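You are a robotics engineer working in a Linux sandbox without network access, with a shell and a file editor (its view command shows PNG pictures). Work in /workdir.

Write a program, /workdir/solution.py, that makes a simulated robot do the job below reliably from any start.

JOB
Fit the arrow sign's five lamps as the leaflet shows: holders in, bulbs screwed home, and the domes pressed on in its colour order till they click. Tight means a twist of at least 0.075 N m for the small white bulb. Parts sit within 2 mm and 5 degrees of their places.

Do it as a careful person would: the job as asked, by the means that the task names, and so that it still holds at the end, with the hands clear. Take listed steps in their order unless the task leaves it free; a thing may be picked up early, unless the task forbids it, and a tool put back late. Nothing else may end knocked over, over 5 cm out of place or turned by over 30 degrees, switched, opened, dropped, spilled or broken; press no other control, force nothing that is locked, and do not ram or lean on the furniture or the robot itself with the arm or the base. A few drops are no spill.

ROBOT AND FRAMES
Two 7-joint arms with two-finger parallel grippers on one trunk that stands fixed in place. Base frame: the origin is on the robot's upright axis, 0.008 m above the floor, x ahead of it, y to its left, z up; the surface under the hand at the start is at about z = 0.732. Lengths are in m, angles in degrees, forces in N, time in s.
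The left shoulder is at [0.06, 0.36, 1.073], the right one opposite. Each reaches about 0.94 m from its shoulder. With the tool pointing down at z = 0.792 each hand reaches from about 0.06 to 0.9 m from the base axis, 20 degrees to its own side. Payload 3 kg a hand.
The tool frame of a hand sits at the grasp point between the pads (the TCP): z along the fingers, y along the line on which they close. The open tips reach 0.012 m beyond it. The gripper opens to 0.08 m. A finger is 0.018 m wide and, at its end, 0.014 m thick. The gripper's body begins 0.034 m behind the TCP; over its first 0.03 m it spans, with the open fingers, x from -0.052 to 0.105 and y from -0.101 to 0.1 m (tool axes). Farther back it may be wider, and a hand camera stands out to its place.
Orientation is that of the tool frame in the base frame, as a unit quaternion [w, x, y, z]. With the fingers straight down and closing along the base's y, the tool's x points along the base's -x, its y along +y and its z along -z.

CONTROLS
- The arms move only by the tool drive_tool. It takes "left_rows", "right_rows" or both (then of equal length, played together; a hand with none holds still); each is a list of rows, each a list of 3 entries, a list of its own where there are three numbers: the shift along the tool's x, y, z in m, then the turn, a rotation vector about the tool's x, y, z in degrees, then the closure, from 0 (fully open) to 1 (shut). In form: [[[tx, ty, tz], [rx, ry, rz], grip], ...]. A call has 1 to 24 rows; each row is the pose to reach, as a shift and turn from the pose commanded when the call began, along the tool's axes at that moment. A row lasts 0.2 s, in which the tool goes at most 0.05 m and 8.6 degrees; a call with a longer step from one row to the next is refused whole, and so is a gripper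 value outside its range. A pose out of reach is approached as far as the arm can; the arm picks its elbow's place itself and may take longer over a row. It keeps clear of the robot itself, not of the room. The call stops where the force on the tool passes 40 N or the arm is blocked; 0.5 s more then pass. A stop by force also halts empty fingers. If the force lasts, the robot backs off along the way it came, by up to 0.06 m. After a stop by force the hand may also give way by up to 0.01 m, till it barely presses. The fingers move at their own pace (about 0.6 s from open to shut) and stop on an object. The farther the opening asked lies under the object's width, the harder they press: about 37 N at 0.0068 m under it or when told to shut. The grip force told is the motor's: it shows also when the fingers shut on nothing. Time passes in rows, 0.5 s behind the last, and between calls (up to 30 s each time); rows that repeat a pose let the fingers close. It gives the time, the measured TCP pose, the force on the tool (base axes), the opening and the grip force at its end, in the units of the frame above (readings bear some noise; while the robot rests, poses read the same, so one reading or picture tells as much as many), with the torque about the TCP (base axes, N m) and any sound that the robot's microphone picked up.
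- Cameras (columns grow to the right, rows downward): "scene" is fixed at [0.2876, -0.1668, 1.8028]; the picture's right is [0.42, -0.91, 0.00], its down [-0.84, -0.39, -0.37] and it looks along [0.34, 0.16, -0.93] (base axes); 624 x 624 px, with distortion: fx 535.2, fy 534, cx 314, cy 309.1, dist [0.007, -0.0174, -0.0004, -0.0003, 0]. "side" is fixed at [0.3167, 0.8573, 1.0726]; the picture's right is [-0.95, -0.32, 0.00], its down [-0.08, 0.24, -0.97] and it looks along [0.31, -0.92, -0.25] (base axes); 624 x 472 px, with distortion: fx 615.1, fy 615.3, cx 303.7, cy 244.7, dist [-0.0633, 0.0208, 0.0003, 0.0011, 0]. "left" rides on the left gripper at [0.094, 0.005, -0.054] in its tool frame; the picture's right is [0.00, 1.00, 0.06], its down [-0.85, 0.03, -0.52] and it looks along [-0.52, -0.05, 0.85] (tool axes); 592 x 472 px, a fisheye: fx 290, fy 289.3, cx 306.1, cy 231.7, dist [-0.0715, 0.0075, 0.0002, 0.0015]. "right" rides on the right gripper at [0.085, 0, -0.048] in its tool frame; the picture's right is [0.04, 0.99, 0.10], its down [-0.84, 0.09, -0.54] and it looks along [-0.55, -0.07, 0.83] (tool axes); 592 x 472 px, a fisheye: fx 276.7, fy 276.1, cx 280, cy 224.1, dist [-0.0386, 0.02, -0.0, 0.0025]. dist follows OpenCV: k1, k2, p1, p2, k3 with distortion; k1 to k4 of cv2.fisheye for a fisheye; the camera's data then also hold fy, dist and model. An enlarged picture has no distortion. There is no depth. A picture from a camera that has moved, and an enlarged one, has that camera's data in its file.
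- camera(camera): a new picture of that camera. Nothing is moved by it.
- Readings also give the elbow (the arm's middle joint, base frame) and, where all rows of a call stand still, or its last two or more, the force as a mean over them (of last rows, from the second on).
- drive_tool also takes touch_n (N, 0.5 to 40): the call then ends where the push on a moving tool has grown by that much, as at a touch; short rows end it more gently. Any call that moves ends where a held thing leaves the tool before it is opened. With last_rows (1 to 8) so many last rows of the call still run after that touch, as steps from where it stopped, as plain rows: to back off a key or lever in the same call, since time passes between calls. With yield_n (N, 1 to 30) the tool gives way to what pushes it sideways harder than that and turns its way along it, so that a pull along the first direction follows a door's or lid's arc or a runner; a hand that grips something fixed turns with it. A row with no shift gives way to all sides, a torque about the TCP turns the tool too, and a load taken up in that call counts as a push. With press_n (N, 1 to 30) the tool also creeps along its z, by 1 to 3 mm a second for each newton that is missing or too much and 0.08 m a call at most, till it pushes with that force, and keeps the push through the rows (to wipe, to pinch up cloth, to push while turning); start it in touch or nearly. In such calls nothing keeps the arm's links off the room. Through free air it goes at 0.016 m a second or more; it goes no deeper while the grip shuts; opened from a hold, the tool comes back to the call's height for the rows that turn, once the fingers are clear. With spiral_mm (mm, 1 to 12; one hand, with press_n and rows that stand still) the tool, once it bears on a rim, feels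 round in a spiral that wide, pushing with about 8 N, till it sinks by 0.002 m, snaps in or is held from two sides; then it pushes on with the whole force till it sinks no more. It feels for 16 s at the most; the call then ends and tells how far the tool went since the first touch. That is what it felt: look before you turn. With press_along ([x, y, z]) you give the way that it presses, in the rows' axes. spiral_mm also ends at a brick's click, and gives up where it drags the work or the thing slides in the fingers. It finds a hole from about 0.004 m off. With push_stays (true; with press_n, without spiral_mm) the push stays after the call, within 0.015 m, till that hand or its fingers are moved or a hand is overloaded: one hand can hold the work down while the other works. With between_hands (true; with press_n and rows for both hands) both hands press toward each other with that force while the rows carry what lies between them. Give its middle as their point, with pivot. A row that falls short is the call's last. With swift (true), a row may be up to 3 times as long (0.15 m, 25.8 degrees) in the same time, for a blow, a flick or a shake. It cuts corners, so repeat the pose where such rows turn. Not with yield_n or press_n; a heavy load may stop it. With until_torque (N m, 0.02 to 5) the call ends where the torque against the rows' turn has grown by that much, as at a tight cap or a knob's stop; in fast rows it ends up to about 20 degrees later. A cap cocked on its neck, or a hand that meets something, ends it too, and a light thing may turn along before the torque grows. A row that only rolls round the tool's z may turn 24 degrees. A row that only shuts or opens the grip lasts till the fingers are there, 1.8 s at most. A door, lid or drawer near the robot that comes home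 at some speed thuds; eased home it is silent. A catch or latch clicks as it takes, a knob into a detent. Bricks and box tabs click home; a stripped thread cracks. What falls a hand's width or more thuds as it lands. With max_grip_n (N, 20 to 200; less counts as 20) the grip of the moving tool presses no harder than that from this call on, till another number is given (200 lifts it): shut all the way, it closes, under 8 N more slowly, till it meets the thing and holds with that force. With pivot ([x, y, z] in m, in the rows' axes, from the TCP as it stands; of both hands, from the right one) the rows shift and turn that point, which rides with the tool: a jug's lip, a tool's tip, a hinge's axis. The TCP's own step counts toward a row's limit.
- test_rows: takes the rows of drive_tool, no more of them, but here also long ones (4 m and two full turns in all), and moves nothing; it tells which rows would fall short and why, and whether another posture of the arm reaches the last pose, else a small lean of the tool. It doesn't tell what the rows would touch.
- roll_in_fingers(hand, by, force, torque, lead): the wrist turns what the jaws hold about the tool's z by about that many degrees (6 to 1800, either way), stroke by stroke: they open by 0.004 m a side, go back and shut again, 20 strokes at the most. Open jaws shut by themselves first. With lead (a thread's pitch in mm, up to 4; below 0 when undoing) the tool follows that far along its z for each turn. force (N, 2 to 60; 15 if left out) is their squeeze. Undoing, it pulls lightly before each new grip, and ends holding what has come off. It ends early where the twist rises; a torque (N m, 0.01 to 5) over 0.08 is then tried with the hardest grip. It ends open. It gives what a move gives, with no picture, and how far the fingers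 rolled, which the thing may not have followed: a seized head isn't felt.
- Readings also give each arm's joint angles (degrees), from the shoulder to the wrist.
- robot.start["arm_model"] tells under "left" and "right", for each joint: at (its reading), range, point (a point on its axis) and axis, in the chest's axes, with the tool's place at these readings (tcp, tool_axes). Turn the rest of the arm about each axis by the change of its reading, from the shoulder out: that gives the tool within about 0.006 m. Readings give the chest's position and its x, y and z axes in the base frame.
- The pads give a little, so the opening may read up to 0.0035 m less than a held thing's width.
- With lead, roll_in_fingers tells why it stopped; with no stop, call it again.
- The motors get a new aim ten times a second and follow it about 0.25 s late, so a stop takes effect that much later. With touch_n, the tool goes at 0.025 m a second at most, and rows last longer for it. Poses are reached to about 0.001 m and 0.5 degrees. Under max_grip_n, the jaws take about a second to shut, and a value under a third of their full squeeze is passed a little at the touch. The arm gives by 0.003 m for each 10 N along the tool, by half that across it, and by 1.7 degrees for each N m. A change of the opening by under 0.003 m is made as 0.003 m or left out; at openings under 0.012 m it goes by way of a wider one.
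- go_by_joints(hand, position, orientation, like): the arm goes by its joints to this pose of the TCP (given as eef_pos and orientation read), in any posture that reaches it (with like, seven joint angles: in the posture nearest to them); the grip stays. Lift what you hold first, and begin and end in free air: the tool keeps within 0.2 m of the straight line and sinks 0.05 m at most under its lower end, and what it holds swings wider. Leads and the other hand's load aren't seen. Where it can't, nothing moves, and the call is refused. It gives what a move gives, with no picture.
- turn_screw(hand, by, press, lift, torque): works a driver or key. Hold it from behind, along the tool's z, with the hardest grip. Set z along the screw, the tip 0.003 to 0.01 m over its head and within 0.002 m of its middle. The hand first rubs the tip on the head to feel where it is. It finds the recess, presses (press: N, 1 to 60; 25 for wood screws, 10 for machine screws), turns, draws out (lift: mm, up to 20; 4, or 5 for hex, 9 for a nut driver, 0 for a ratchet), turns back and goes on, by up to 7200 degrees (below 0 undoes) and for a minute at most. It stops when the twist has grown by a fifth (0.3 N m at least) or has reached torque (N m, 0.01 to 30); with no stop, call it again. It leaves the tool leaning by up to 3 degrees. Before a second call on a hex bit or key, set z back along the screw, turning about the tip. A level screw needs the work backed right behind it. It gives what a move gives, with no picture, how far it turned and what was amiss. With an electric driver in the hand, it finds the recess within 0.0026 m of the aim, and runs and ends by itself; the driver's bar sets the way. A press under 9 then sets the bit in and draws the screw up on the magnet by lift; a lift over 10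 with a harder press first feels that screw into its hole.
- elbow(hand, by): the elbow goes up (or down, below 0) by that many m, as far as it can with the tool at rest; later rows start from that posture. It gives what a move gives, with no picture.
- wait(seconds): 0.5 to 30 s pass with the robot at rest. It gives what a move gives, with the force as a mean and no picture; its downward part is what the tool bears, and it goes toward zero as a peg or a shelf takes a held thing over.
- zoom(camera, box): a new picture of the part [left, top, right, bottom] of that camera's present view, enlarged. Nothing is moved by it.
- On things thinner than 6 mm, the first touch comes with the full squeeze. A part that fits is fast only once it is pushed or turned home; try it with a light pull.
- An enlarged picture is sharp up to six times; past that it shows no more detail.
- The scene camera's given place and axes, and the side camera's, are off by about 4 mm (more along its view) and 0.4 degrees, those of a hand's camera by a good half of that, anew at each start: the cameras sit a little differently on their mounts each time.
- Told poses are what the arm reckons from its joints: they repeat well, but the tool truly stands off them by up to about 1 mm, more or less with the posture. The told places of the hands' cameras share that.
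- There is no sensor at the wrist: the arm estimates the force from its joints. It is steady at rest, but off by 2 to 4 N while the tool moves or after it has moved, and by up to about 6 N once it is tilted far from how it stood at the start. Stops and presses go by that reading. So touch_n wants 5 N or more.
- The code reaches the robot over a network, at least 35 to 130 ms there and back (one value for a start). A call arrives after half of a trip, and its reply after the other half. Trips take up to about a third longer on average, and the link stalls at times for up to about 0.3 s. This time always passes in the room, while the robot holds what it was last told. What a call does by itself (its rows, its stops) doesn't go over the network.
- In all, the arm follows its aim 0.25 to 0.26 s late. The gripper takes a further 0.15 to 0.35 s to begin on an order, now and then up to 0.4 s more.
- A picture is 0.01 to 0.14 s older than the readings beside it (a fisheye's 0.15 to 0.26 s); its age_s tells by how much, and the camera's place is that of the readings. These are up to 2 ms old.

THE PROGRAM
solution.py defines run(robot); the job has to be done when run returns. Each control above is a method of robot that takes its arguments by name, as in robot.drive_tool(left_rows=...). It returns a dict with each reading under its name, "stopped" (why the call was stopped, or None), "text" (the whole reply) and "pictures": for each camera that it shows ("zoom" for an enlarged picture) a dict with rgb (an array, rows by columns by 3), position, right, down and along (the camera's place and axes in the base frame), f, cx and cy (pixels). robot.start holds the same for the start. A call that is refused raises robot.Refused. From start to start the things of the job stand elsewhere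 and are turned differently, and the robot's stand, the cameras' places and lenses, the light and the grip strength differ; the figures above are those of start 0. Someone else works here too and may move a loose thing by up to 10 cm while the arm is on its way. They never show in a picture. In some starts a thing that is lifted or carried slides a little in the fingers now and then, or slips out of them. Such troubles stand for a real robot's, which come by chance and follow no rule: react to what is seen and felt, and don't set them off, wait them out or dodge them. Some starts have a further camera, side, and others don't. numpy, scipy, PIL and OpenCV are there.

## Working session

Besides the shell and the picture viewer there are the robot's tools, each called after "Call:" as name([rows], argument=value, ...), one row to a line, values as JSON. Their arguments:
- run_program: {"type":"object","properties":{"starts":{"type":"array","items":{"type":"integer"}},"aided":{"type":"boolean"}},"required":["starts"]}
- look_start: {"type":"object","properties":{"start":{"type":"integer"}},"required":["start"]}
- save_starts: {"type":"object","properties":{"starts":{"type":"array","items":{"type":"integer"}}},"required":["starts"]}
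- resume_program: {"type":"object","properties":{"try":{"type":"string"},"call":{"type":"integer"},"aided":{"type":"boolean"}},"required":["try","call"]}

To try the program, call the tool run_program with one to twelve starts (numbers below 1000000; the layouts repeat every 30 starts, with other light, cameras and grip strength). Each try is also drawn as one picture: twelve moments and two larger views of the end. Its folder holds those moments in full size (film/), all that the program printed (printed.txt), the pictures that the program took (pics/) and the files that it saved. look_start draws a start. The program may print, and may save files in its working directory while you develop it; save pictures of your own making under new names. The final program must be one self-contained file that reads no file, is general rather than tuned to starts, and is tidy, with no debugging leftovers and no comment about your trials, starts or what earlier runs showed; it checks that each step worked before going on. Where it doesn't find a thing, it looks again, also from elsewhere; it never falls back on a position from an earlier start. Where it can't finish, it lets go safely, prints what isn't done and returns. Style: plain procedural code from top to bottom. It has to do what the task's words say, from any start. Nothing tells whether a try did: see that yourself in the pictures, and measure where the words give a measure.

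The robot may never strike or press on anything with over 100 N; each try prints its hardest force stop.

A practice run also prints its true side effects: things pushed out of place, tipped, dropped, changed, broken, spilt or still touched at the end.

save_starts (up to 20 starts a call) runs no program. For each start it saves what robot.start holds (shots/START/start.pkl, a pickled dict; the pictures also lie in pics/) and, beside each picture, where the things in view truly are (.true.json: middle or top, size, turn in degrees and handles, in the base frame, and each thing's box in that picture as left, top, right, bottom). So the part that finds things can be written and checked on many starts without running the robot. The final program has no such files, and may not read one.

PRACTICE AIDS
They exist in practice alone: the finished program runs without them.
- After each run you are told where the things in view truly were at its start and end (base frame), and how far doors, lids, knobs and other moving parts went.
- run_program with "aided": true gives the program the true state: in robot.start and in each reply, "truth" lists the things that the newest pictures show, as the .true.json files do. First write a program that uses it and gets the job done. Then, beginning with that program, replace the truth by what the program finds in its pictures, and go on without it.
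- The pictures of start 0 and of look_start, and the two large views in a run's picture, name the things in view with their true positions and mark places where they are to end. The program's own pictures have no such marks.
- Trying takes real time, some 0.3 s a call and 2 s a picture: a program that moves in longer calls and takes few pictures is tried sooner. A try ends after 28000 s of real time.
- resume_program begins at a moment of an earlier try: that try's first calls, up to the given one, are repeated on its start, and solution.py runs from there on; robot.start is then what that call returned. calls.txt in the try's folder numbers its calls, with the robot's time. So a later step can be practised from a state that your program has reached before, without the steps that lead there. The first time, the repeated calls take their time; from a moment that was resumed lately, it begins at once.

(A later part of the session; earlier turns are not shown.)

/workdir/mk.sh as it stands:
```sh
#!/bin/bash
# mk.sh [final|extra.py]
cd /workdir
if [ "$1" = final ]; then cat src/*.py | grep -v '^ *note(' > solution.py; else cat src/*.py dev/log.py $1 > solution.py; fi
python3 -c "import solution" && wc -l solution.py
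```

```bash
cd /workdir && cat src/z_run.py src/j_plan.py dev/log.py
```

```text
# ---------------------------------------------------------------- the job

def take(colour, seat):
    """Get a part of the colour by its head into a hand that reaches the seat. Returns that hand."""
    for _ in range(8):
        look_for_lost()
        grip = next_grip(colour, fitters_of(seat))
        if not grip:
            bench["searches"] += 1
            if bench["searches"] > 6:
                raise LookupError(f"no {colour} {KINDS[colour]} is found where a hand can take it")
            look_everywhere(bench["searches"])
            continue
        grip = come_down(grip)
        if grip["use"] == "push":
            push_clear(grip)
            continue
        pick_up(grip)
        if grip["use"] != "carry":
            return grip["hand"] if grip["use"] == "head" else hand_over(grip["hand"])
        set_down(grip["hand"])
    raise RuntimeError(f"no good grip on a {colour} {KINDS[colour]}")


def recover():
    """After a mishap: lift both hands clear, note what has slipped out, and put down what is still held."""
    for hand in sorted(HANDS, key=lambda name: rig["held"][name] is not None):
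        here = rig["aim"][hand] = measured(hand)
        if rig["held"][hand] and opening(hand) < 6 * MM:
            rig["held"][hand] = None
            bench["lost"].append(here[:3, 3])
        if not rig["held"][hand] and rig["closure"][hand] == 1:
            let_go(hand)
        if here[2, 3] < bench["table"] + 0.27:
            back = here @ shift(-Z * 0.04)
            move(hand, back, aloft(back), step=0.01)
    for hand in HANDS:
        if rig["held"][hand]:
            set_down(hand)


def fit_part(colour, seat):
    """Fit one part. After a mishap, go on from wherever the part then is."""
    fasten = {"holder": press_holder, "bulb": screw_bulb, "dome": press_dome}[KINDS[colour]]
    for attempt in range(12):
        try:
            if attempt:
                recover()
            part = next((part for part in seated_parts() if (part["colour"], part["seat"]) == (colour, seat)), None)
            if part:
                take_again(part)
            else:
                part = put_in(take(colour, seat), seat)
            fasten(part["hand"], part)
            check_seated(part)
            return
        except (RuntimeError, rig["robot"].Refused) as mishap:
            print(f"Lamp {seat + 1}: {mishap}")
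    raise LookupError(f"the {KINDS[colour]} of lamp {seat + 1} could not be fitted")


def withdraw():
    """Put down anything that is still held and take both hands clear."""
    try:
        recover()
        for hand in sorted(HANDS, key=lambda name: -SIDE[name] * rig["aim"][name][1, 3]):
            stand_aside(hand, 0)
    except (RuntimeError, rig["robot"].Refused) as mishap:
        print("While withdrawing:", mishap)


def run(robot):
    set_up(robot)
    to_do = [f"{kind} {seat + 1}" for kind in SHAPES for seat in range(5)]
    try:
        survey()
        bench["needed"] = ["black"] * 5 + ["white"] * 5 + read_leaflet()
        for step, colour in enumerate(bench["needed"]):
            fit_part(colour, step % 5)
            to_do.pop(0)
    except (LookupError, RuntimeError, robot.Refused) as reason:
        bench["doubts"].append(f"{reason}; still to fit: {', '.join(to_do)}")
    if "table" in bench:
        withdraw()
    print("Not done: " + "; ".join(bench["doubts"]) if bench["doubts"] else "All five lamps are fitted.")
# ---------------------------------------------------------------- choosing a grip
# A part is fitted from a grip on its head, along its axis. From a grip on its foot the other hand
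# can take it that way. Any other grip only serves to carry it to a free spot.

HEAD = {"holder": 29.6 * MM, "bulb": 31 * MM, "dome": 34 * MM}
SQUEEZE = {"holder": 40, "bulb": 25, "dome": 45}
ALL_ROUND = range(0, 360, 15)
# Use, height on the axis (mm), width (mm), turns of the hand, how far that point is past the TCP (mm), cost.
GRIPS = {
    ("holder", "upright"): [("head", 24, 20, ALL_ROUND, [5.6], 0)],
    ("holder", "inverted"): [("foot", 5, 21, [0, 90, 180, 270], [6], 0)],
    ("holder", "lying"): [("foot", 2.5, 21, [0], [4, 7], 0), ("carry", 5, 21, [0, 180], [4, 7, 12, 16], 0),
                          ("carry", 21, 20, [0, 180], [4, 7], 0), ("carry", 14.8, 30, [90, 270], [4, 9], 0.5)],
    ("bulb", "upright"): [("head", 27, 21, ALL_ROUND, [4], 0)],
    ("bulb", "inverted"): [("foot", 8, 13, ALL_ROUND, [7], 0)],
    ("bulb", "lying"): [("foot", 4.5, 13, [0], [3, 7], 0), ("carry", 5, 13, [0, 180], [3, 7], 0.3),
                        ("carry", 27.5, 21, [0, 180], [4, 7], 0),
                        ("carry", 27.5, 24, [20, 160, 200, 340], [4, 7], 0.6),
                        ("carry", 28.5, 30, [40, 140, 220, 320], [4, 7], 1.5),
                        ("carry", 20.5, 41, [90, 270], [4, 7], 1), ("carry", 20.5, 41, [80, 100, 260, 280], [4], 2)],
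    ("dome", "upright"): [("head", 30, 44, ALL_ROUND, [4], 0)],
    ("dome", "inverted"): [("foot", 5, 46, ALL_ROUND, [2], 0)],
    ("dome", "lying"): [("foot", 6, 46, [0], [3], 0), ("carry", 22, 45, [0, 180], [3], 0)],
}
USE_COST = {"head": 0, "foot": 1, "carry": 4}
GAP_COST = {5: 0, 3: 0.6, 2: 3.2, 1: 7}


def spread_over(solids, spacing):
    """Points all over solids that were stacked from rectangles."""
    points = []
    for solid in solids:
        layers = solid.reshape(-1, 4, 3)
        for lower, upper in zip(layers, layers[1:]):
            for layer in np.linspace(lower, upper, 2 + int(abs(upper - lower).max() / spacing / 2)):
                xs, ys = (np.linspace(a, b, 2 + int(abs(b - a) / spacing)) for a, b in zip(layer[0, :2], layer[3, :2]))
                points += [[x, y, layer[0, 2]] for x in xs for y in ys]
    return np.array(points)


FINGER_POINTS = spread_over(PAD + FINGER, 5 * MM)
BODY_POINTS = spread_over(PALM + PLUG, 14 * MM)
CAMERA_POINTS = spread_over(CAMERA, 14 * MM)


def widened(ground):
    """The height map with everything on it grown by so many millimetres."""
    origin, heights = ground
    return {n: (origin, cv2.dilate(heights, cv2.getStructuringElement(cv2.MORPH_ELLIPSE, (2 * n + 1, 2 * n + 1))))
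            for n in (1, 2, 3, 5, 12)}


def body_of(hand, pose):
    return apply(pose, np.r_[BODY_POINTS, CAMERA_POINTS + rig["mount"][hand][:3, 3]])


def room_for(hand, pose, width, maps):
    """The gap (mm) that the open fingers can leave to either side, and the cost of its tightness; or None."""
    body = body_of(hand, pose)
    if height_over(maps[5], body).min() < 4 * MM:
        return None
    for gap, cost in GAP_COST.items():
        fingers = apply(pose, np.concatenate(both_fingers([FINGER_POINTS], width + 2 * (gap + 0.5) * MM)))
        if height_over(maps[gap], fingers).min() > 1.2 * MM:
            return gap + 0.5, cost + (height_over(maps[12], body).min() < 9 * MM)
    return None


def wrist_cost(hand, pose):
    return (wrap(yaw_and_lean(pose)[0] - middle_yaw(hand, pose[:3, 3])) / 170) ** 2


def possible_grips(part):
    """Every grip in the table for a part as it lies: use, pose of the tool, width and cost."""
    axis = part["pose"][:3, 2]
    if abs(axis[2]) > 0.75:
        posture, frame = ("upright", turn(Y * 180)) if axis[2] > 0 else ("inverted", np.eye(4))
    else:
        level = unit(np.cross(Z, axis))
        posture, frame = "lying", np.eye(4)
        frame[:3, :3] = part["pose"][:3, :3].T @ np.c_[-axis, level, np.cross(-axis, level)]
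    leans = [(roll, pitch) for roll in ((0, -7, 7, -14, 14) if posture == "lying" else (0,))
             for pitch in (0, -10, 10, -20, 20, -30, 30, -40, 40)]
    for use, height, width, twists, depths, cost in GRIPS[part["kind"], posture]:
        centre = part["pose"] @ shift(Z * height * MM * bench["size"]) @ frame
        for twist in twists:
            for roll, pitch in leans:
                pose = centre @ turn(Z * twist) @ turn(X * roll) @ turn(Y * pitch)
                serves = pitch == 0 or (use == "foot" and posture == "lying" and -30 <= pitch < 0)
                awkward = cost + abs(roll) / 14 + 16 * (1 + pose[2, 2])
                for k, depth in enumerate(depths):
                    for aside in (0, -4, 4) if use == "carry" and height > 10 else (0,):
                        yield (use if serves else "carry", pose @ shift([aside * MM, 0, -depth * MM]),
                               width * MM * bench["size"], awkward + 0.8 * k + abs(aside) / 5)


def choose_grip(part, hands, fitters, obstacles):
    """The best grip by one of the hands on a part that one of the fitters is to fit; or None."""
    options = []
    for use, pose, width, cost in possible_grips(part):
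        for hand in hands:
            served = use if (hand if use == "head" else OTHER[hand]) in fitters else "carry"
            options.append(dict(hand=hand, use=served, pose=pose, width=width, cost=cost + USE_COST[served]))
    maps, best = widened(relief(middle_of(part), [other for other in obstacles if other is not part])), None
    for grip in sorted(options, key=lambda option: option["cost"]):
        hand, pose = grip["hand"], grip["pose"]
        if best and grip["cost"] >= best["cost"]:
            break
        room = pose[2, 2] < -0.78 and reaches(hand, pose, 4 * MM) and room_for(hand, pose, grip["width"], maps)
        if room:
            change = np.linalg.norm(turn_of(inverse(rig["aim"][hand]) @ pose)) if len(hands) == 1 else 0
            grip["cost"] += room[1] + wrist_cost(hand, pose) + min(change / 50, 0.8)
            grip["cost"] += max(0, 1 - (ARM_LENGTH - stretch(hand, pose)) / 0.025)
            grip["cost"] += 2 * sum(abs(pose - failed)[:3, :3].max() < 0.3 and abs(pose - failed)[:3, 3].max() < 0.01
                                    for failed in bench["failed"])
            if not best or grip["cost"] < best["cost"]:
                best = dict(grip, part=part, fitters=fitters, opening=grip["width"] + 2 * room[0] * MM)
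    return best


def choose_push(part, hands, fitters, obstacles):
    """The push with the shut fingers, across a part's axis, after which it is best gripped; or None."""
    rest = [other for other in obstacles if other is not part]
    ground, corners, pushes = relief(middle_of(part), rest), np.concatenate(solids_of(part)), []
    maps, body = widened(ground), solids_of(part)[-1].mean(axis=0)
    for side, distance in product((90, -90), MM * np.array([14, 22, 30])):
        heading = bearing(part["pose"][:3, 2]) + side
        ahead = turn(Z * heading)[:3, 0]
        if height_over(ground, corners + np.linspace(0, distance, 6)[:, None, None] * ahead).min() < -4 * MM:
            continue
        after = choose_grip(dict(part, pose=shift(distance * ahead) @ part["pose"]), HANDS, fitters, rest)
        touching = body + ahead * (((corners - body) @ ahead).min() - FINGER_THICKNESS)
        for hand, yaw, height in product(hands if after else [], (heading + 90, heading - 90), (7, 11, 14, 16, 18)):
            poses = [tool_pose(touching + s * ahead + Z * height * MM, yaw) for s in np.linspace(-4 * MM, distance, 6)]
            rooms = [reaches(hand, pose, 4 * MM) and room_for(hand, pose, 0, maps) for pose in poses]
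            if all(rooms):
                cost = after["cost"] + 2 + height / 10 + max(room[1] for room in rooms) / 2 + wrist_cost(hand, poses[0])
                pushes.append(dict(hand=hand, use="push", pose=poses[0], end=poses[-1], opening=0, cost=cost,
                                   part=part, fitters=fitters))
    return cheapest(pushes)


def cheapest(grips):
    return min(filter(None, grips), key=lambda grip: grip["cost"], default=None)


def best_grip(parts, fitters, obstacles, choose=choose_grip):
    return cheapest([choose(part, HANDS, fitters, obstacles) for part in parts])


def next_grip(colour, fitters):
    """The best grip on a loose part of the colour; or None.

    If they are all hemmed in, it is a grip on a part that is in the way, or a push that frees one.
    """
    wanted = [part for part in loose_parts() if part["colour"] == colour]
    grip = best_grip(wanted, fitters, bench["parts"])
    if grip and grip["cost"] < 9:
        return grip
    eased = best_grip(wanted, fitters, wanted + seated_parts())
    if eased and (not grip or eased["cost"] < grip["cost"] - 2):
        gaps = [(np.linalg.norm(middle_of(part) - middle_of(eased["part"])), part) for part in loose_parts()]
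        for gap, part in sorted(gaps, key=lambda entry: entry[0]):
            clearing = gap < 0.14 and part["colour"] != colour and best_grip([part], [], bench["parts"])
            if clearing:
                return clearing
    return cheapest([grip, best_grip(wanted, fitters, bench["parts"], choose_push)])


import pickle, time, sys
_mv = make_view
_n = [0, 0]
def make_view(hand, picture):
    v = _mv(hand, picture)
    f = sys._getframe(1); names = []
    while f is not None and f.f_code.co_name != 'run' and len(names) < 3:
        if f.f_code.co_name not in ('look', 'wrapped'): names.append(f.f_code.co_name)
        f = f.f_back
    v['id'] = _n[0]
    pickle.dump(dict(v, rgb=cv2.imencode('.png', v['rgb'])[1], cam=hand, tag='<'.join(names), truth=rig.get('truth'), call=_n[1], err=dict(rig['mount_error']), bench=pickle.dumps((bench, rig['held'], {h: measured(h) for h in HANDS}))), open(f'p{_n[0]:03d}.pkl', 'wb'))
    _n[0] += 1
    return v
_call = call
def call(control, **a):
    r = _call(control, **a); _n[1] += 1
    if 'truth' in r: rig['truth'] = r['truth']
    if 'left_eef_pos' in r:
        h = a.get('hand') or ('left' if 'left_rows' in a else 'right')
        ex = [l for l in r['text'].split('\n') if not l.startswith(('time_s', 'left_', 'right_', 'chest', 'left joints allow', 'right joints allow'))]
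        o = {k: (np.round(v, 2).tolist() if not isinstance(v, str) else v) for k, v in a.items() if not k.endswith('rows') and k != 'hand'}
        rig['last']=h
        with open('moves.txt', 'a') as f:
            print(f"[{_n[1]}] t={r['time_s']} {h[0]} {o or ''} p={r[h+'_eef_pos']} F={r[h+'_contact_force']} w={r[h+'_width']} g={r[h+'_finger_force']} q={[round(a) for a in r[h+'_joint angles']]}", *ex, file=f)
    return r
np.set_printoptions(precision=1, suppress=True, linewidth=200)
_t0 = time.time()
def note(*a):
    a = [round(float(x), 2) if isinstance(x, (float, np.floating)) else x for x in a]
    for n in ('moves.txt', 'notes.txt'):
        with open(n, 'a') as f: print(f'#{_n[1]} p{_n[0]}', *a, file=f)
def _true(part):
    T = [t for t in rig.get('truth') or [] if part['kind'] in t['name']]
    if not T: return ''
    t = min(T, key=lambda t: np.linalg.norm(middle_of(part) - t['centre']))
    return f"err {(middle_of(part) - t['centre']) / MM} tilt {angle_between(Z, part['pose'][:3, 2]):.0f}/{t['tilt']}"
def _wrap(name, before=None, after=None):
    f = globals()[name]
    def wrapped(*a, **k):
        if before: note(name, *before(*a, **k))
        try: r = f(*a, **k)
        except Exception as e:
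            if not getattr(e, 'noted', 0): e.noted = 1; note('!!', name, repr(e))
            raise
        if after: note(name + ':', *after(r, *a, **k))
        return r
    globals()[name] = wrapped
_g = lambda g: (g['hand'], g['part']['colour'], g['use'], g['cost'], 'at', g['pose'][:3, 3] / MM, 'w', g.get('width', 0) / MM, g['opening'] / MM, 'yaw', *yaw_and_lean(g['pose']))
_wrap('come_down', _g, lambda r, g: _g(r))
_wrap('pick_up', None, lambda r, g: ('got', opening(g['hand']) / MM))
_wrap('push_clear', None, lambda r, g: ((rig['aim'][g['hand']] - g['pose'])[:3, 3] / MM,))
_wrap('close_on', lambda h, p, w: (_true(p),))
_wrap('refit_held', lambda h, *a: (rig['held'][h]['grip'][:3, 3] / MM, 57.3 * rig['held'][h]['grip'][:3, 2]), lambda r, h, v, g: (r['grip'][:3, 3] / MM, 57.3 * r['grip'][:3, 2], _true(r), *[support(r, [w], g) for w in v]))
_wrap('seat_offset', None, lambda r, *a: (r / MM,))
def _save(c, s):
    pickle.dump((bench, {k: v for k, v in rig.items() if k != 'robot'}), open(f'state{_n[1]:04d}.pk', 'wb'))
    return '=======', c, s, 'real', round(time.time() - _t0), 'sim', rig['reply']['time_s']
_wrap('fit_part', _save)
_wrap('survey', lambda: (pickle.dump(rig['robot'].start, open('start.pk', 'wb')),), lambda r: (len(bench['parts']), 'size', 100 * bench['size'], bench['sign'][:3, 3] / MM, [t['centre'] for t in rig['robot'].start.get('truth', []) if 'sign' in t['name']]))
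_wrap('calibrate', None, lambda r, *a: (r, *[np.r_[e[:3, 3] / MM, turn_of(e)] for e in rig['mount_error'].values()]))
_wrap('read_leaflet', None, lambda r: (r, bench['leaflet'] / MM))
_wrap('forget', lambda p: (sys._getframe(2).f_code.co_name, p['colour'], middle_of(p) / MM, _true(p)))
for _k in ('set_down', 'hand_over', 'recover', 'look_everywhere'): _wrap(_k, lambda *a: a)
for _k in ('line_up', 'put_in', 'press_holder', 'screw_bulb', 'press_dome', 'check_seated', 'take', 'take_again'): _wrap(_k)
_x = lambda t: [l for l in t.split('\n') if not l.startswith(('time_s', 'left_', 'right_', 'chest', 'left joints allow', 'right joints allow'))]
_wrap('press', lambda h, *a, **k: (*a, k, measured(h)[:3, 3] / MM), lambda r, h, *a, **k: (measured(h)[:3, 3] / MM, *_x(rig['reply']['text'])))
_wrap('twist', lambda h, *a, **k: (measured(h)[:3, 3] / MM,), lambda r, h, *a, **k: (measured(h)[:3, 3] / MM, *_x(r)))
```

```bash
cd /workdir && cat src/d_camera.py src/e_fit.py src/f_sign.py
```

```text
# ---------------------------------------------------------------- cameras

class View(dict):
    """A picture with its data. It is known by its identity, so that maps made from it can be kept for a while."""
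    __hash__, __eq__ = object.__hash__, object.__eq__


def told_pose(picture):
    pose = shift(picture["position"])
    pose[:3, :3] = Rotation.from_matrix(np.c_[picture["right"], picture["down"], picture["along"]]).as_matrix()
    return pose


def make_view(hand, picture):
    """A picture with its camera's pose and with the parts of the hands that may stand in its way."""
    hands = placed(measured(hand), PALM + both_fingers(PAD + FINGER, opening(hand)))
    other = measured(OTHER[hand])
    if angle_between(other[:3, 3] - picture["position"], picture["along"]) < 50:
        hands += placed(other, both_fingers(PAD + FINGER, opening(OTHER[hand])))
    return View(picture, hand=hand, told=told_pose(picture), tool=measured(hand), opening=opening(hand), hands=hands)


def eye(view):
    """The camera's pose, with the error of its mount taken out."""
    return view["told"] @ rig["mount_error"][view["hand"]]


def through_lens(lens, points):
    """Pixels of points given in the camera's frame."""
    if lens.get("model") == "fisheye":
        aside = np.maximum(np.hypot(points[..., 0], points[..., 1]), 1e-9)
        angle = np.arctan2(aside, points[..., 2])
        bent = angle * (1 + sum(k * angle ** (2 * n + 2) for n, k in enumerate(lens["dist"])))
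        flat = points[..., :2] * (bent / aside)[..., None]
    else:
        flat = points[..., :2] / np.maximum(points[..., 2:], 1e-3)
    return flat * [lens["f"], lens.get("fy", lens["f"])] + [lens["cx"], lens["cy"]]


def project(view, points):
    return through_lens(view, apply(inverse(eye(view)), points))


def ray(view, pixels):
    flat = (np.asarray(pixels, float) - [view["cx"], view["cy"]]) / view["f"]
    return unit(np.concatenate([flat, np.ones_like(flat[..., :1])], axis=-1) @ eye(view)[:3, :3].T)


def on_level(view, pixels, height):
    origin, along = eye(view)[:3, 3], ray(view, pixels)
    return origin + along * (height - origin[2]) / along[..., 2:]


def in_picture(view, pixels, border=0):
    rows, columns = view["rgb"].shape[:2]
    return np.all((pixels >= border) & (pixels <= np.array([columns, rows]) - 1 - border), axis=-1)


def sample(image, pixels):
    pixels = np.asarray(pixels, np.float32)
    return cv2.remap(image, pixels[..., 0], pixels[..., 1], cv2.INTER_LINEAR, borderMode=cv2.BORDER_REPLICATE)


def look(hand, middle, radius):
    """An enlarged picture, from the hand's camera, of a ball round a point."""
    lens = rig["lens"][hand]
    seen = apply(inverse(measured(hand) @ rig["mount"][hand] @ rig["mount_error"][hand]), middle)
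    size = np.array(lens["rgb"].shape[1::-1])
    ends = through_lens(lens, seen + np.outer([-radius, radius], X))
    pixel = np.clip(ends.mean(axis=0), 20, size - 20)
    half = np.array([max(abs(ends[1, 0] - ends[0, 0]) / 2, 40), 16])
    box = np.r_[np.maximum(pixel - half, 0), np.minimum(pixel + half, size)]
    return make_view(hand, call("zoom", camera=hand, box=[int(b) for b in box])["pictures"]["zoom"])


def viewpoint(hand, target, yaw, back, up):
    """The tool's pose that puts its camera so far back from a point and over it, or as near as it reaches."""
    ahead = turn(Z * yaw)[:3, 0]
    lean = np.cross(ahead, Z) * max(np.degrees(np.arctan2(back, up)) - 38, 0)
    pose = tool_pose(target - back * ahead + up * Z, yaw, lean) @ shift(-rig["mount"][hand][:3, 3])
    while stretch(hand, pose) > ARM_LENGTH - 0.015:
        pose = shift(0.01 * unit(rig["shoulder"][hand] - pose[:3, 3]) * [1, 1, 0]) @ pose
    return pose


# ---------------------------------------------------------------- fitting shapes to pictures

def hull_of(pixels):
    """Indices of the outermost pixels, in the order that has the inside on the left."""
    return cv2.convexHull(pixels.astype(np.float32), returnPoints=False)[:, 0]


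def covered(view, solids, pixels, margin):
    """Which pixels lie within a margin (in pixels) of the solids."""
    hit = np.zeros(len(pixels), bool)
    for solid in solids:
        corners = project(view, solid)
        corners = corners[hull_of(corners)]
        if len(corners) > 2:
            sides = unit(np.roll(corners, -1, axis=0) - corners)
            outward = np.c_[sides[:, 1], -sides[:, 0]]
            hit |= (pixels @ outward.T - np.sum(corners * outward, axis=1)).max(axis=1) < margin
    return hit


def hidden(view, solids, points):
    """Which points lie behind the solids or hard by them."""
    pixels, origin = project(view, points), eye(view)[:3, 3]
    margin = 1.2 * MM * view["f"] / np.linalg.norm(points - origin, axis=1)
    hit = np.zeros(len(points), bool)
    for solid in solids:
        in_line = covered(view, [solid], pixels, margin)
        if in_line.any():
            faces = ConvexHull(solid).equations
            faces = faces[faces[:, :3] @ origin + faces[:, 3] > 0]
            hit |= in_line & np.all(points @ faces[:, :3].T + faces[:, 3] < 1.2 * MM, axis=1)
    return hit


def along_loop(view, loop, spacing):
    """Points spread evenly over a closed line as the view shows it, and their directions."""
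    sides = np.roll(loop, -1, axis=0) - loop
    sight = unit(loop - eye(view)[:3, 3])
    marks = np.r_[0, np.cumsum(np.linalg.norm(sides - sight * np.sum(sides * sight, axis=1)[:, None], axis=1))]
    places = np.interp(np.arange(spacing / 2, marks[-1], spacing), marks, np.arange(len(marks)))
    side = np.minimum(places.astype(int), len(loop) - 1)
    return loop[side] + (places - side)[:, None] * sides[side], unit(sides[side])


def outline(view, solids, loops, screens, spacing):
    """The visible points of the solids' outline and of loops, with their outward normals in the picture.

    Loops are given as in SEAMS, and show where they face the camera.
    """
    points, directions = [], []
    for k, solid in enumerate(solids):
        on_loop, along = along_loop(view, solid[hull_of(project(view, solid))], spacing)
        free = ~covered(view, solids[:k] + solids[k + 1:], project(view, on_loop), 0.5)
        points.append(on_loop[free])
        directions.append(along[free])
    for loop, focus, sense in loops:
        on_loop, along = along_loop(view, loop, spacing)
        free = sense * np.sum(unit(on_loop - focus) * unit(eye(view)[:3, 3] - on_loop), axis=1) > 0.15
        points.append(on_loop[free])
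        directions.append(along[free])
    points, directions = np.concatenate(points), np.concatenate(directions)
    pixels = project(view, points)
    along = project(view, points + 0.1 * MM * directions) - pixels + 1e-9
    seen = in_picture(view, pixels, 4) & ~hidden(view, screens, points)
    return points[seen], pixels[seen], unit(np.c_[along[:, 1], -along[:, 0]])[seen]


@lru_cache(maxsize=5)
def tones(view):
    """The picture on a scale on which an edge is as strong in the shade as in the light."""
    return np.log(cv2.GaussianBlur(view["rgb"].astype(np.float32), (0, 0), 0.7) + 60)


def find_edges(view, points, pixels, normals, span, inside=None):
    """For each point of an outline the nearby edge, as a plane through the camera.

    With a map that is high inside the thing, its falling flank counts; else any step in colour.
    Returns the planes' normals, how far the points are from them, and how clear the edges are.
    """
    sight = points - eye(view)[:3, 3]
    pixel_size = np.linalg.norm(ray(view, pixels + normals) - unit(sight), axis=1) * np.linalg.norm(sight, axis=1)
    reach = max(span / np.median(pixel_size), 2.0)
    pace = max(reach / 12, 0.5)
    offsets = np.arange(-16, 17) * pace
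    sideways = np.c_[-normals[:, 1], normals[:, 0]]
    lines = pixels[:, None] + offsets[None, :, None] * normals[:, None]
    image, across = tones(view) if inside is None else inside, max(pace, 1.2) * normals[:, None]
    steps = np.mean([sample(image, lines + k * sideways[:, None] - across)
                     - sample(image, lines + k * sideways[:, None] + across) for k in (-1.5, 0, 1.5)], axis=0)
    steps = np.linalg.norm(steps, axis=2) if inside is None else np.maximum(steps, 0)
    before, at, after = steps[:, :-2], steps[:, 1:-1], steps[:, 2:]
    worth = ((at >= before) & (at > after)) * at ** 2 / (at ** 2 + 0.15 ** 2) * at ** 0.3
    best = np.argmax(worth * np.exp(-(offsets[1:-1] / reach) ** 2), axis=1)
    before, at, after, worth = (a[np.arange(len(best)), best] for a in (before, at, after, worth))
    offset = offsets[best + 1] + pace * np.clip(0.5 * (after - before) / (2 * at - before - after + 1e-6), -0.5, 0.5)
    found = pixels + offset[:, None] * normals
    planes = unit(np.cross(ray(view, found + sideways), ray(view, found)))
    clear = (worth > 0) * at ** 4 / (at ** 4 + 0.05 ** 4)
    return planes, -np.sum(planes * sight, axis=1), clear


def solve(slopes, gaps, weights, span, so_far, spread):
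    """One step of robust least squares, with each unknown held to its spread round nought."""
    step = np.zeros(len(spread))
    for _ in range(4):
        robust = weights / (1 + ((gaps - slopes @ step) / (0.4 * span)) ** 2) ** 2
        step = np.linalg.solve((slopes.T * robust) @ slopes + np.diag(spread ** -2.0),
                               (slopes.T * robust) @ gaps - so_far / spread ** 2)
    return step


# ---------------------------------------------------------------- the sign and the cameras' mounts

def redness(view):
    red, green, blue = cv2.split(tones(view))
    return np.minimum(red - 2 * green + blue, red - green)


def spot_sign(views):
    """The sign's rough pose and size, from the red rim in a plan made of the views; or None."""
    cell, height = 3 * MM, 0.77
    x, y = np.meshgrid(np.arange(0.15, 1.1, cell), np.arange(-0.7, 0.7, cell))
    points = np.stack([x, y, np.full_like(x, height)], axis=-1)
    total, count = np.zeros(x.shape, np.float32), np.zeros(x.shape, np.float32)
    for view in views:
        pixels = project(view, points)
        weight = in_picture(view, pixels) / np.linalg.norm(points - eye(view)[:3, 3], axis=-1) ** 8
        total += weight * np.clip(sample(redness(view), pixels), -0.1, 0.5)
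        count += weight
    plan = cv2.GaussianBlur(total / np.maximum(count, 1e-6), (0, 0), 1.2)
    found = []
    for yaw in range(-180, 180, 2):
        for size in (0.93, 0.965, 1.0, 1.035, 1.07):
            rim = np.zeros((171, 171), np.float32)
            for loop, value in ((SIGN_EDGE, 1), (SIGN_FACE, 0)):
                cv2.fillPoly(rim, [np.int32(8 * (apply(turn(Z * yaw), loop * size)[:, :2] / cell + 85))], value, shift=3)
            match = cv2.matchTemplate(plan, (rim - cv2.GaussianBlur(rim, (0, 0), 4)) / rim.sum(), cv2.TM_CCORR)
            _, score, _, (column, row) = cv2.minMaxLoc(match)
            found.append((score, shift(points[row + 85, column + 85]) @ turn(Z * yaw), size))
    score, pose, size = max(found, key=lambda f: f[0])
    return (pose, size) if score > 0.05 else None


def calibrate(finger_views, sign_views, pose, size):
    """Fit the sign's pose and size together with the errors of both cameras' mounts.

    The pads pin each camera to its hand, and the sign's white face pins the views to each other.
    Returns the share of the face's edge that was found where it should be.
    """
    spread = np.array([20 * MM] * 3 + [5, 0.05] + [2 * MM, 2 * MM, 3 * MM, 0.25, 0.25, 0.25] * 2)
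    unknowns = np.zeros(17)
    for span in MM * np.array([12, 8, 6, 4, 3, 2, 1.5, 1, 0.7, 0.5, 0.4]):
        bench["sign"], bench["size"] = shift(unknowns[:3]) @ pose @ turn(Z * unknowns[3]), size + unknowns[4]
        rows, agreeing = [], []
        for k, view in enumerate(finger_views + sign_views):
            of_sign = k >= len(finger_views)
            if of_sign:
                points, pixels, normals = outline(view, [], [(on_sign(SIGN_FACE), on_sign(-Z), 1)], view["hands"], 3.5 * MM)
                inside = -redness(view) if span > 1.8 * MM else tones(view)[..., 1].copy()
            else:
                pads, fingers = (placed(view["tool"], both_fingers(s, view["opening"])) for s in (PAD, FINGER))
                points, pixels, normals = outline(view, pads, [], fingers, 0.6 * MM)
                inside = -tones(view).max(axis=2)
            if len(points) < 10:
                continue
            planes, gaps, clear = find_edges(view, points, pixels, normals, span if of_sign else min(span, 5 * MM), inside)
            slopes, arm = np.zeros((len(points), 17)), points - bench["sign"][:3, 3]
            if of_sign:
                slopes[:, :5] = np.c_[planes, np.radians(np.cross(arm, planes)[:, 2]), np.sum(planes * arm, axis=1)]
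                agreeing.append(clear * (abs(gaps) < MM))
            first, own = 5 + 6 * HANDS.index(view["hand"]), planes @ eye(view)[:3, :3]
            slopes[:, first:first + 6] = -np.c_[own, np.radians(np.cross(apply(inverse(eye(view)), points), own))]
            sharpness = 0.25 if of_sign else 1.0
            rows.append((slopes * sharpness, gaps * sharpness, clear / (0.4 * MM) ** 2))
        if not agreeing:
            return 0.0
        unknowns += solve(*(np.concatenate(r) for r in zip(*rows)), span, unknowns, spread)
        for hand, error in zip(HANDS, unknowns[5:].reshape(2, 6)):
            rig["mount_error"][hand] = shift(error[:3]) @ turn(error[3:])
    return np.concatenate(agreeing).mean()


def on_sign(points):
    return apply(bench["sign"], np.asarray(points) * bench["size"])
```

```bash
cd /workdir && cat src/g_parts.py src/h_leaflet.py src/i_survey.py
```

```text
# ---------------------------------------------------------------- the bench as a height map

MAP_REACH = 170


def shape_of(kind):
    return [solid * bench["size"] for solid in SHAPES[kind]]


def length_of(kind):
    return SHAPES[kind][-1][:, 2].max() * bench["size"]


def solids_of(part):
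    return placed(part["pose"], shape_of(part["kind"]))


def middle_of(part):
    return apply(part["pose"], Z * length_of(part["kind"]) / 2)


def others(part):
    return [other for other in bench["parts"] if other is not part]


def relief(centre, parts):
    """Heights round a point, in cells of a millimetre: table, jig, leaflet and the given parts."""
    origin = np.r_[centre[:2] - MAP_REACH * MM, 0]
    steps = np.arange(2 * MAP_REACH + 1, dtype=np.float32) * MM
    back = inverse(bench["jig"])
    along, across = (row[0] * steps + row[1] * steps[:, None] + row @ np.r_[origin, 1] for row in back[:2])
    leaflet = np.maximum(across - bench["leaflet"], 0) * LEAFLET_SLOPE * (abs(along) < LEAFLET_HALF_WIDTH)
    heights = np.float32(bench["table"] + leaflet)
    solids = placed(bench["jig"], [solid * bench["size"] for solid in JIG])
    solids += [solid for part in parts for solid in solids_of(part)]
    for solid in sorted(solids, key=lambda s: s[:, 2].max()):
        cells = np.int32(np.round((solid - origin)[:, :2] / MM))
        cv2.fillConvexPoly(heights, cv2.convexHull(cells), float(solid[:, 2].max()))
    return origin, heights


def height_over(ground, points):
    origin, heights = ground
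    cells = np.clip(np.int32((points[..., :2] - origin[:2]) / MM + 0.5), 0, len(heights) - 1)
    return points[..., 2] - heights[cells[..., 1], cells[..., 0]]


def settled(kind, pose, ground):
    """The pose at the height at which the part touches the ground."""
    return shift(-Z * height_over(ground, apply(pose, np.concatenate(shape_of(kind)))).min()) @ pose


# ---------------------------------------------------------------- finding the parts

UPRIGHT, PROPPED, LYING, INVERTED = np.eye(4), turn(Y * 62), turn(Y * 90), turn(Y * 180)
POSTURES = {"holder": [(UPRIGHT, range(0, 90, 15)), (LYING, range(0, 360, 15)), (INVERTED, range(0, 90, 15))],
            "bulb": [(LYING, range(0, 180, 15)), (LYING, range(180, 360, 15)), (PROPPED, range(0, 360, 20)),
                     (UPRIGHT, [0])],
            "dome": [(UPRIGHT, [0]), (LYING, range(0, 360, 20))]}
KINDS = {"red": "dome", "yellow": "dome", "green": "dome", "blue": "dome", "black": "holder", "white": "bulb"}
HUES = {"red": 357, "yellow": 43, "green": 130, "blue": 220}
# The mix of red, green and blue in which each colour stands out from the bench.
MARKS = {"red": (1, -1, 0), "yellow": (0.3, 0.7, -1), "green": (-0.8, 1, -0.2), "blue": (-0.7, -0.3, 1),
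         "black": (-0.6, -0.3, -0.1), "white": (0, 0, 1), "face": (0, 1, 0)}
WHITE_MARKS = [(0.3, 0.3, 0.4), (1, 0, -1), (1, -1, 0)]
RESTING = np.array([10 * MM, 10 * MM, 2 * MM, 4, 4, 30])
LEVEL = np.array([10 * MM, 10 * MM, 0.5 * MM, 0.05, 0.05, 30])
WELL_SEEN = 0.62


@lru_cache(maxsize=6)
def mark(view, colour):
    return tones(view) @ np.float32(MARKS[colour])


def colour_in(view, part):
    """Like a white part, one that is seen against the light may be lighter or darker than what is behind it."""
    return "white" if view.get("glare") else part["colour"]


def part_outline(view, part, ground):
    """The points of a part's outline that neither a hand nor anything on the bench hides.

    With them come their weights: a bulb's bare screw shows poorly and counts for less.
    """
    seams = [(*placed(part["pose"], [loop * bench["size"], focus * bench["size"]]), sense)
             for loop, focus, sense in SEAMS[part["kind"]]]
    points, pixels, normals = outline(view, solids_of(part), seams, view["hands"], length_of(part["kind"]) / 24)
    sight = points[:, None] + unit(eye(view)[:3, 3] - points)[:, None] * MM * np.arange(6, 90, 4)[:, None]
    free = height_over(ground, sight).min(axis=1) > 0
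    on_screw = (part["kind"] == "bulb") & (apply(inverse(part["pose"]), points)[:, 2] < 15.4 * MM * bench["size"])
    return points[free], pixels[free], normals[free], np.where(on_screw, 0.4, 1.0)[free]


def fit(part, views, ground, spread=RESTING, axes=np.eye(3), spans=(3, 2, 1.5, 1, 0.7, 0.5)):
    """The part with its pose fitted to the views; spread is how far it may shift and turn along the axes."""
    middle, unknowns, fitted = middle_of(part), np.zeros(6), dict(part)
    for span in MM * np.array(spans):
        rows = []
        for view in views:
            points, pixels, normals, weights = part_outline(view, fitted, ground)
            if len(points) > 8:
                inside = None if colour_in(view, part) == "white" else mark(view, part["colour"])
                planes, gaps, clear = find_edges(view, points, pixels, normals, span, inside)
                slopes = np.c_[planes @ axes, np.radians(np.cross(points - middle_of(fitted), planes)) @ axes]
                rows.append((slopes, gaps, weights * clear / (0.6 * MM) ** 2))
        if rows:
            unknowns += solve(*(np.concatenate(r) for r in zip(*rows)), span, unknowns, spread)
        fitted["pose"] = shift(axes @ unknowns[:3]) @ about(middle, axes @ unknowns[3:]) @ part["pose"]
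    return fitted


@lru_cache(maxsize=6)
def edge_map(view, colour, blur):
    """The picture's edges as vectors at twice their angle, 1 long where clear; and the way that the colour fades."""
    slopes = []
    for mix in WHITE_MARKS if colour == "white" else [MARKS[colour]]:
        image = cv2.GaussianBlur(tones(view) @ np.float32(mix), (0, 0), blur + 0.01)
        slope = -(cv2.Sobel(image, cv2.CV_32F, 1, 0) + 1j * cv2.Sobel(image, cv2.CV_32F, 0, 1)) / 8
        faint = (0.005 if colour == "white" else 0.015) / (1 + blur)
        slopes.append(slope / np.sqrt(6 * np.median(abs(slope[::3, ::3])) ** 2 + faint ** 2))
    edges = sum(slope ** 2 for slope in slopes) / (1 + sum(abs(slope) ** 2 for slope in slopes))
    return np.float32(np.dstack([edges.real, edges.imag, slopes[0].real, slopes[0].imag]))


def edge_match(view, colour, place, pixels, normals, weights):
    """For each set of pixels, how well the view has edges there that lie across the normals."""
    blur = max(round(0.7 * MM * view["f"] / np.linalg.norm(place - eye(view)[:3, 3]) - 0.9) / 2, 0)
    edges, (nx, ny) = sample(edge_map(view, colour, blur), pixels), normals.T
    matches = edges[..., 0] * (nx * nx - ny * ny) + edges[..., 1] * (2 * nx * ny)
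    fading = colour == "white" or edges[..., 2] * nx + edges[..., 3] * ny > 0
    return np.clip(matches, -0.3, fading) @ weights / weights.sum()


def colour_name(rgb):
    hue, saturation, _ = cv2.cvtColor(np.float32([[rgb]]), cv2.COLOR_RGB2HSV)[0, 0]
    return "white" if saturation < 0.42 else min(HUES, key=lambda name: abs(wrap(hue - HUES[name])))


def has_colour(view, points, colour):
    rgb = np.median(sample(view["rgb"], project(view, points)[None])[0], axis=0)
    dark = rgb.max() < 0.6 * np.median(view["rgb"][::8, ::8].max(axis=2))
    return dark if colour == "black" else colour_name(rgb) == colour and not (dark and colour == "white")


def match_scores(part, offsets, view, ground):
    """How well the view shows the part's outline when shifted by each of the offsets, and how much of it is in sight."""
    _, pixels, normals, weights = part_outline(view, part, ground)
    if len(pixels) < 20:
        return np.zeros(len(offsets)), 0.0
    middle = middle_of(part)
    moves = project(view, middle + offsets) - project(view, middle)
    return edge_match(view, colour_in(view, part), middle, pixels + moves[:, None], normals, weights), weights.sum()


def best_match(candidates, offsets, views, ground):
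    """The score and the candidate, shifted by one of the offsets, whose outline matches the views best.

    The candidate is None where no view shows enough of it.
    """
    best = (0, None)
    for part in candidates:
        scores, amounts = zip(*(match_scores(part, offsets, view, ground) for view in views))
        if any(amounts):
            mean = np.average(scores, axis=0, weights=amounts)
            if best[1] is None or mean.max() > best[0]:
                best = (mean.max(), dict(part, pose=shift(offsets[mean.argmax()]) @ part["pose"]))
    return best


def support(part, views, ground):
    """How well the views show the part's outline (0 to 1); None if none shows enough of its place."""
    scores, amounts = [], []
    for view in views:
        if in_picture(view, project(view, np.concatenate(solids_of(part)))).mean() > 0.6:
            shifted, amount = match_scores(part, grid(1.5 * MM, 7) @ eye(view)[:3, :3].T, view, ground)
            scores.append(shifted.max())
            amounts.append(amount)
    return np.average(scores, weights=amounts) if any(amounts) else None


def blobs(view, colour):
    """Places on the bench where something of the colour and of about the right size stands out."""
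    width = 2 * shape_of(KINDS[colour])[-1][:, 0].max()
    steps = np.arange(-0.36, 0.36, width / 14)
    centre = on_level(view, [view["cx"], view["cy"]], bench["table"] + 6 * MM + width / 2)
    points = centre + np.stack(np.meshgrid(steps, steps, [0]), axis=-1)[:, :, 0]
    pixels = project(view, points)
    plan = cv2.medianBlur(sample(mark(view, colour), pixels), 5)
    narrow, wide = (cv2.morphologyEx(plan, cv2.MORPH_OPEN, cv2.getStructuringElement(cv2.MORPH_ELLIPSE, (n, n)))
                    for n in (7, 27))
    excess = cv2.GaussianBlur(narrow - wide, (0, 0), 4)
    peaks = (excess == cv2.dilate(excess, np.ones((9, 9)))) & (excess > (0.1 if colour == "white" else 0.22)) & in_picture(view, pixels, 10)
    return points[peaks][np.argsort(-excess[peaks])][:24]


def guesses(view, colour, place, ground):
    """For each posture, the resting pose near a place whose outline matches the view best."""
    kind, found = KINDS[colour], []
    offsets = grid(0.27 * length_of(kind), 23)
    level = place[2] - np.median(height_over(ground, place + offsets))
    for posture, yaws in POSTURES[kind] if level < bench["table"] + 40 * MM else []:
        rest = posture @ shift(-Z * length_of(kind) / 2)
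        middle = on_level(view, project(view, place), level - apply(rest, np.concatenate(shape_of(kind)))[:, 2].min())
        turned = [dict(kind=kind, colour=colour, seat=None, pose=shift(middle) @ turn(Z * yaw) @ rest) for yaw in yaws]
        found.append(best_match(turned, offsets, [view], ground))
    return [part for score, part in found if score > 0.45]


def levelled(part):
    """The part's pose, turned about its middle to stand or lie level."""
    upward = max(np.r_[part["pose"][:3, :3].T, -part["pose"][:3, :3].T], key=lambda axis: axis[2])
    return about(middle_of(part), swing(upward, Z)) @ part["pose"]


def fit_resting(part, views, ground):
    """Fit a loose part. On even ground it stands or lies level, but a bulb may also tip onto its screw."""
    part = fit(part, views, ground, spans=(5, 4, 3, 2, 1.5, 1))
    corners = np.concatenate(solids_of(part))
    if np.ptp(corners[:, 2] - height_over(ground, corners)) > MM:
        return fit(part, views, ground, spans=(1, 0.7, 0.5))
    poses = [levelled(part)]
    if part["kind"] == "bulb":
        poses.append(about(middle_of(part), 13.5 * np.cross(poses[0][:3, 2], Z)) @ poses[0])
    fits = [fit(dict(part, pose=settled(part["kind"], pose, ground)), views, ground, LEVEL) for pose in poses]
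    return max(fits, key=lambda fitted: support(fitted, views, ground) or 0)


def best_fit(candidates, views, ground, enough=WELL_SEEN):
    """The candidate that the views bear out best, fitted; None if they bear out none."""
    fitted = [fit_resting(part, views, ground) for part in candidates]
    scores = [support(part, views, ground) or 0 for part in fitted]
    return fitted[np.argmax(scores)] if fitted and max(scores) > enough else None


def discover(views, colours):
    """Add the parts of these colours that the views show and that are not known yet."""
    for colour in colours:
        for view in views:
            for place in blobs(view, colour):
                known = [solid for part in bench["parts"] for solid in solids_of(part)]
                if (has_colour(view, place + grid(7 * MM, 7), colour)
                        and not covered(view, known + view["hands"], project(view, place[None]), 1)[0]):
                    ground = relief(place, bench["parts"])
                    showing = [v for v in views if in_picture(v, project(v, place), 10)]
                    part = best_fit(guesses(view, colour, place, ground), showing, ground)
                    if part and height_over(ground, middle_of(part)) > 0:
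                        bench["parts"].append(part)


# ---------------------------------------------------------------- the leaflet

def arrow_on_leaflet(view):
    """Find the leaflet's drawing of the sign from above: five discs within a red arrow.

    Returns their colours from the tail to the point and the ray to the middle one; or None.
    """
    slope, cell = unit([0, 1, LEAFLET_SLOPE]), 0.5 * MM
    along, up = np.meshgrid(np.arange(-0.28, 0.28, cell), np.arange(-0.03, 0.32, cell))
    foot = [0, bench["leaflet"], TABLE_LEVEL * bench["size"]]
    pixels = project(view, apply(bench["jig"], foot + along[..., None] * X + up[..., None] * slope))
    page = sample(view["rgb"], pixels)
    page = np.uint8(np.clip(page * (200 / np.median(page[100:-100, 200:-200], axis=(0, 1))), 0, 255))
    rim = cv2.GaussianBlur(redness(View(rgb=page)), (0, 0), 2)
    strong = np.uint8(cv2.cvtColor(page, cv2.COLOR_RGB2HSV)[..., 1] > 115)
    strong = cv2.erode(strong, cv2.getStructuringElement(cv2.MORPH_ELLIPSE, (13, 13)))
    _, labels, _, centres = cv2.connectedComponentsWithStats(strong)
    discs, seats, edge, face = (points[:, :2] @ [1, 1j] for points in (centres[1:], SEATS, SIGN_EDGE, SIGN_FACE))
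    best, found = 0.04, None
    for first in discs:
        for last in discs[abs(discs - first) > 60]:
            scale = (last - first) / (seats[-1] - seats[0])
            misses = abs(discs - (first + scale * (seats - seats[0]))[:, None])
            if misses.min(axis=1).max() > 0.04 * abs(last - first):
                continue
            lines = [first + scale * (np.linspace(corners, np.roll(corners, 1), 12) - seats[0])
                     for corners in ((edge + face) / 2, 2.5 * edge - 1.5 * face)]
            on_rim, outside = (sample(rim, np.dstack([line.real, line.imag])) for line in lines)
            if np.percentile(on_rim - outside, 30) > best:
                best, masks = np.percentile(on_rim - outside, 30), [labels == k + 1 for k in misses.argmin(axis=1)]
                found = [colour_name(np.median(page[mask], axis=0)) for mask in masks], ray(view, pixels[masks[2]].mean(axis=0))
    return found


def crossing(origins, rays):
    """The point nearest to all the rays."""
    across = [np.eye(3) - np.outer(along, along) for along in rays]
    return np.linalg.solve(sum(across), sum(a @ origin for a, origin in zip(across, origins)))


# ---------------------------------------------------------------- looking over the bench

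def look_from(hand, target, yaw, back, up, radius):
    pose = viewpoint(hand, target, yaw, back, up)
    stand_aside(OTHER[hand], pose[1, 3])
    travel(hand, pose)
    return look(hand, target, radius)


def scan(offset, far_yaw):
    """Overlapping views of the jig and of the table round it, each hand taking its own side."""
    views = []
    for hand in HANDS:
        outward = SIDE[hand] * np.sign(bench["jig"][1, 0])
        for across, yaw, alongs in ((-0.13, 0, (0.41, 0.25, 0.09)), (0.12, far_yaw, (0.07, 0.23, 0.39))):
            for along in alongs:
                target = apply(bench["jig"], [outward * (along + offset), across - offset * (across < 0), TABLE_LEVEL])
                views.append(look_from(hand, target, -yaw * SIDE[hand], 0.07, 0.33, 0.2))
    return views


def find_sign():
    """Spot the sign from where the hands are; failing that, from higher up."""
    views = [make_view(hand, rig["robot"].start["pictures"][hand]) for hand in HANDS]
    for x in (0.5, 0.68, None):
        spotted = spot_sign(views)
        if spotted:
            return spotted
        views = []
        for hand in HANDS if x else []:
            go(hand, tool_pose([x, 0.22 * SIDE[hand], 1.15], 0))
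            views.append(make_view(hand, call("camera", camera=hand)["pictures"][hand]))
    raise RuntimeError("the sign was not found")


def survey():
    """Find the sign, true up the cameras and list the parts."""
    pose, size = find_sign()
    bench.update(jig=pose, size=size, table=pose[2, 3] + TABLE_LEVEL, leaflet=LEAFLET_FOOT)
    finger_views = []
    for hand in HANDS:
        go(hand, tool_pose([0.4, 0.45 * SIDE[hand], pose[2, 3] + 0.25], 0))
        for width in (0.03, FULL_OPENING):
            set_jaws(hand, width)
            call("wait", seconds=0.5)
            finger_views.append(look(hand, measured(hand)[:3, 3], width / 2 + 0.02))
    views = scan(0, 100)
    if calibrate(finger_views, views, pose, size) < 0.7:
        views += scan(0.05, 50)
        if calibrate(finger_views, views, *(spot_sign(views) or (pose, size))) < 0.6:
            raise RuntimeError("the sign could not be measured")
    bench.update(jig=bench["sign"], table=on_sign(Z * TABLE_LEVEL)[2])
    discover(views, KINDS)


def read_leaflet():
    """The domes' colours from tail to point, once two views agree on them. They also tell where the leaflet stands."""
    readings = []
    for hand, yaw, back in (("left", -25, 0.22), ("right", 20, 0.22), ("right", 0, 0.16), ("left", -10, 0.28)):
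        view = look_from(hand, apply(bench["jig"], [0.06, bench["leaflet"] + 0.05, 0.05]), yaw, back, 0.22, 0.19)
        reading = arrow_on_leaflet(view)
        if reading and "white" not in reading[0]:
            for colours, sight, origin in readings:
                if colours == reading[0]:
                    disc = crossing([origin, eye(view)[:3, 3]], [sight, reading[1]])
                    bench["leaflet"] = apply(inverse(bench["jig"]), disc)[1] - (disc[2] - bench["table"]) / LEAFLET_SLOPE
                    return colours
            readings.append((*reading, eye(view)[:3, 3]))
    raise RuntimeError("the leaflet could not be read")


def loose_parts():
    return [part for part in bench["parts"] if part["seat"] is None]


def missing_colours():
    known = [part["colour"] for part in bench["parts"] + list(rig["held"].values()) if part]
    return [colour for colour in KINDS if known.count(colour) < bench["needed"].count(colour)]


def forget(part):
    bench["parts"] = others(part)
    bench["lost"].append(middle_of(part))


def refresh(view, but=None):
    """Bring the list of loose parts up to date with what a view shows."""
    for part in loose_parts():
        if part is not but and in_picture(view, project(view, middle_of(part)), 30):
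            score = support(part, [view], relief(middle_of(part), others(part)))
            if score is not None and score < 0.45:
                forget(part)
    discover([view], missing_colours())


def look_for_lost():
    """Look round the places where parts were last known, from two sides if need be."""
    while bench["lost"] and missing_colours():
        place = np.r_[bench["lost"].pop()[:2], bench["table"]]
        hand = "left" if place[1] > 0 else "right"
        for yaw, up in ((10, 0.27), (110, 0.33)):
            if missing_colours():
                discover([look_from(hand, place, -yaw * SIDE[hand], 0.06, up, 0.62 * up)], missing_colours())
    bench["lost"] = []


def look_everywhere(round_number):
    """Survey the bench anew, each time from other places."""
    bench["parts"] = [part for part in bench["parts"] if part["seat"] is not None]
    discover(scan(0.06 * (round_number % 3), (60, 110)[round_number % 2]), KINDS)
```

```bash
cd /workdir && ./mk.sh && df -h . | tail -1 && ls
```

```text
1720 solution.py
/dev/vda        252G  6.1G   76G   8% /
bak
dev
mk.sh
pics
pk.py
runs
sheet.py
shots
solution.py
src
start0
tmp
```

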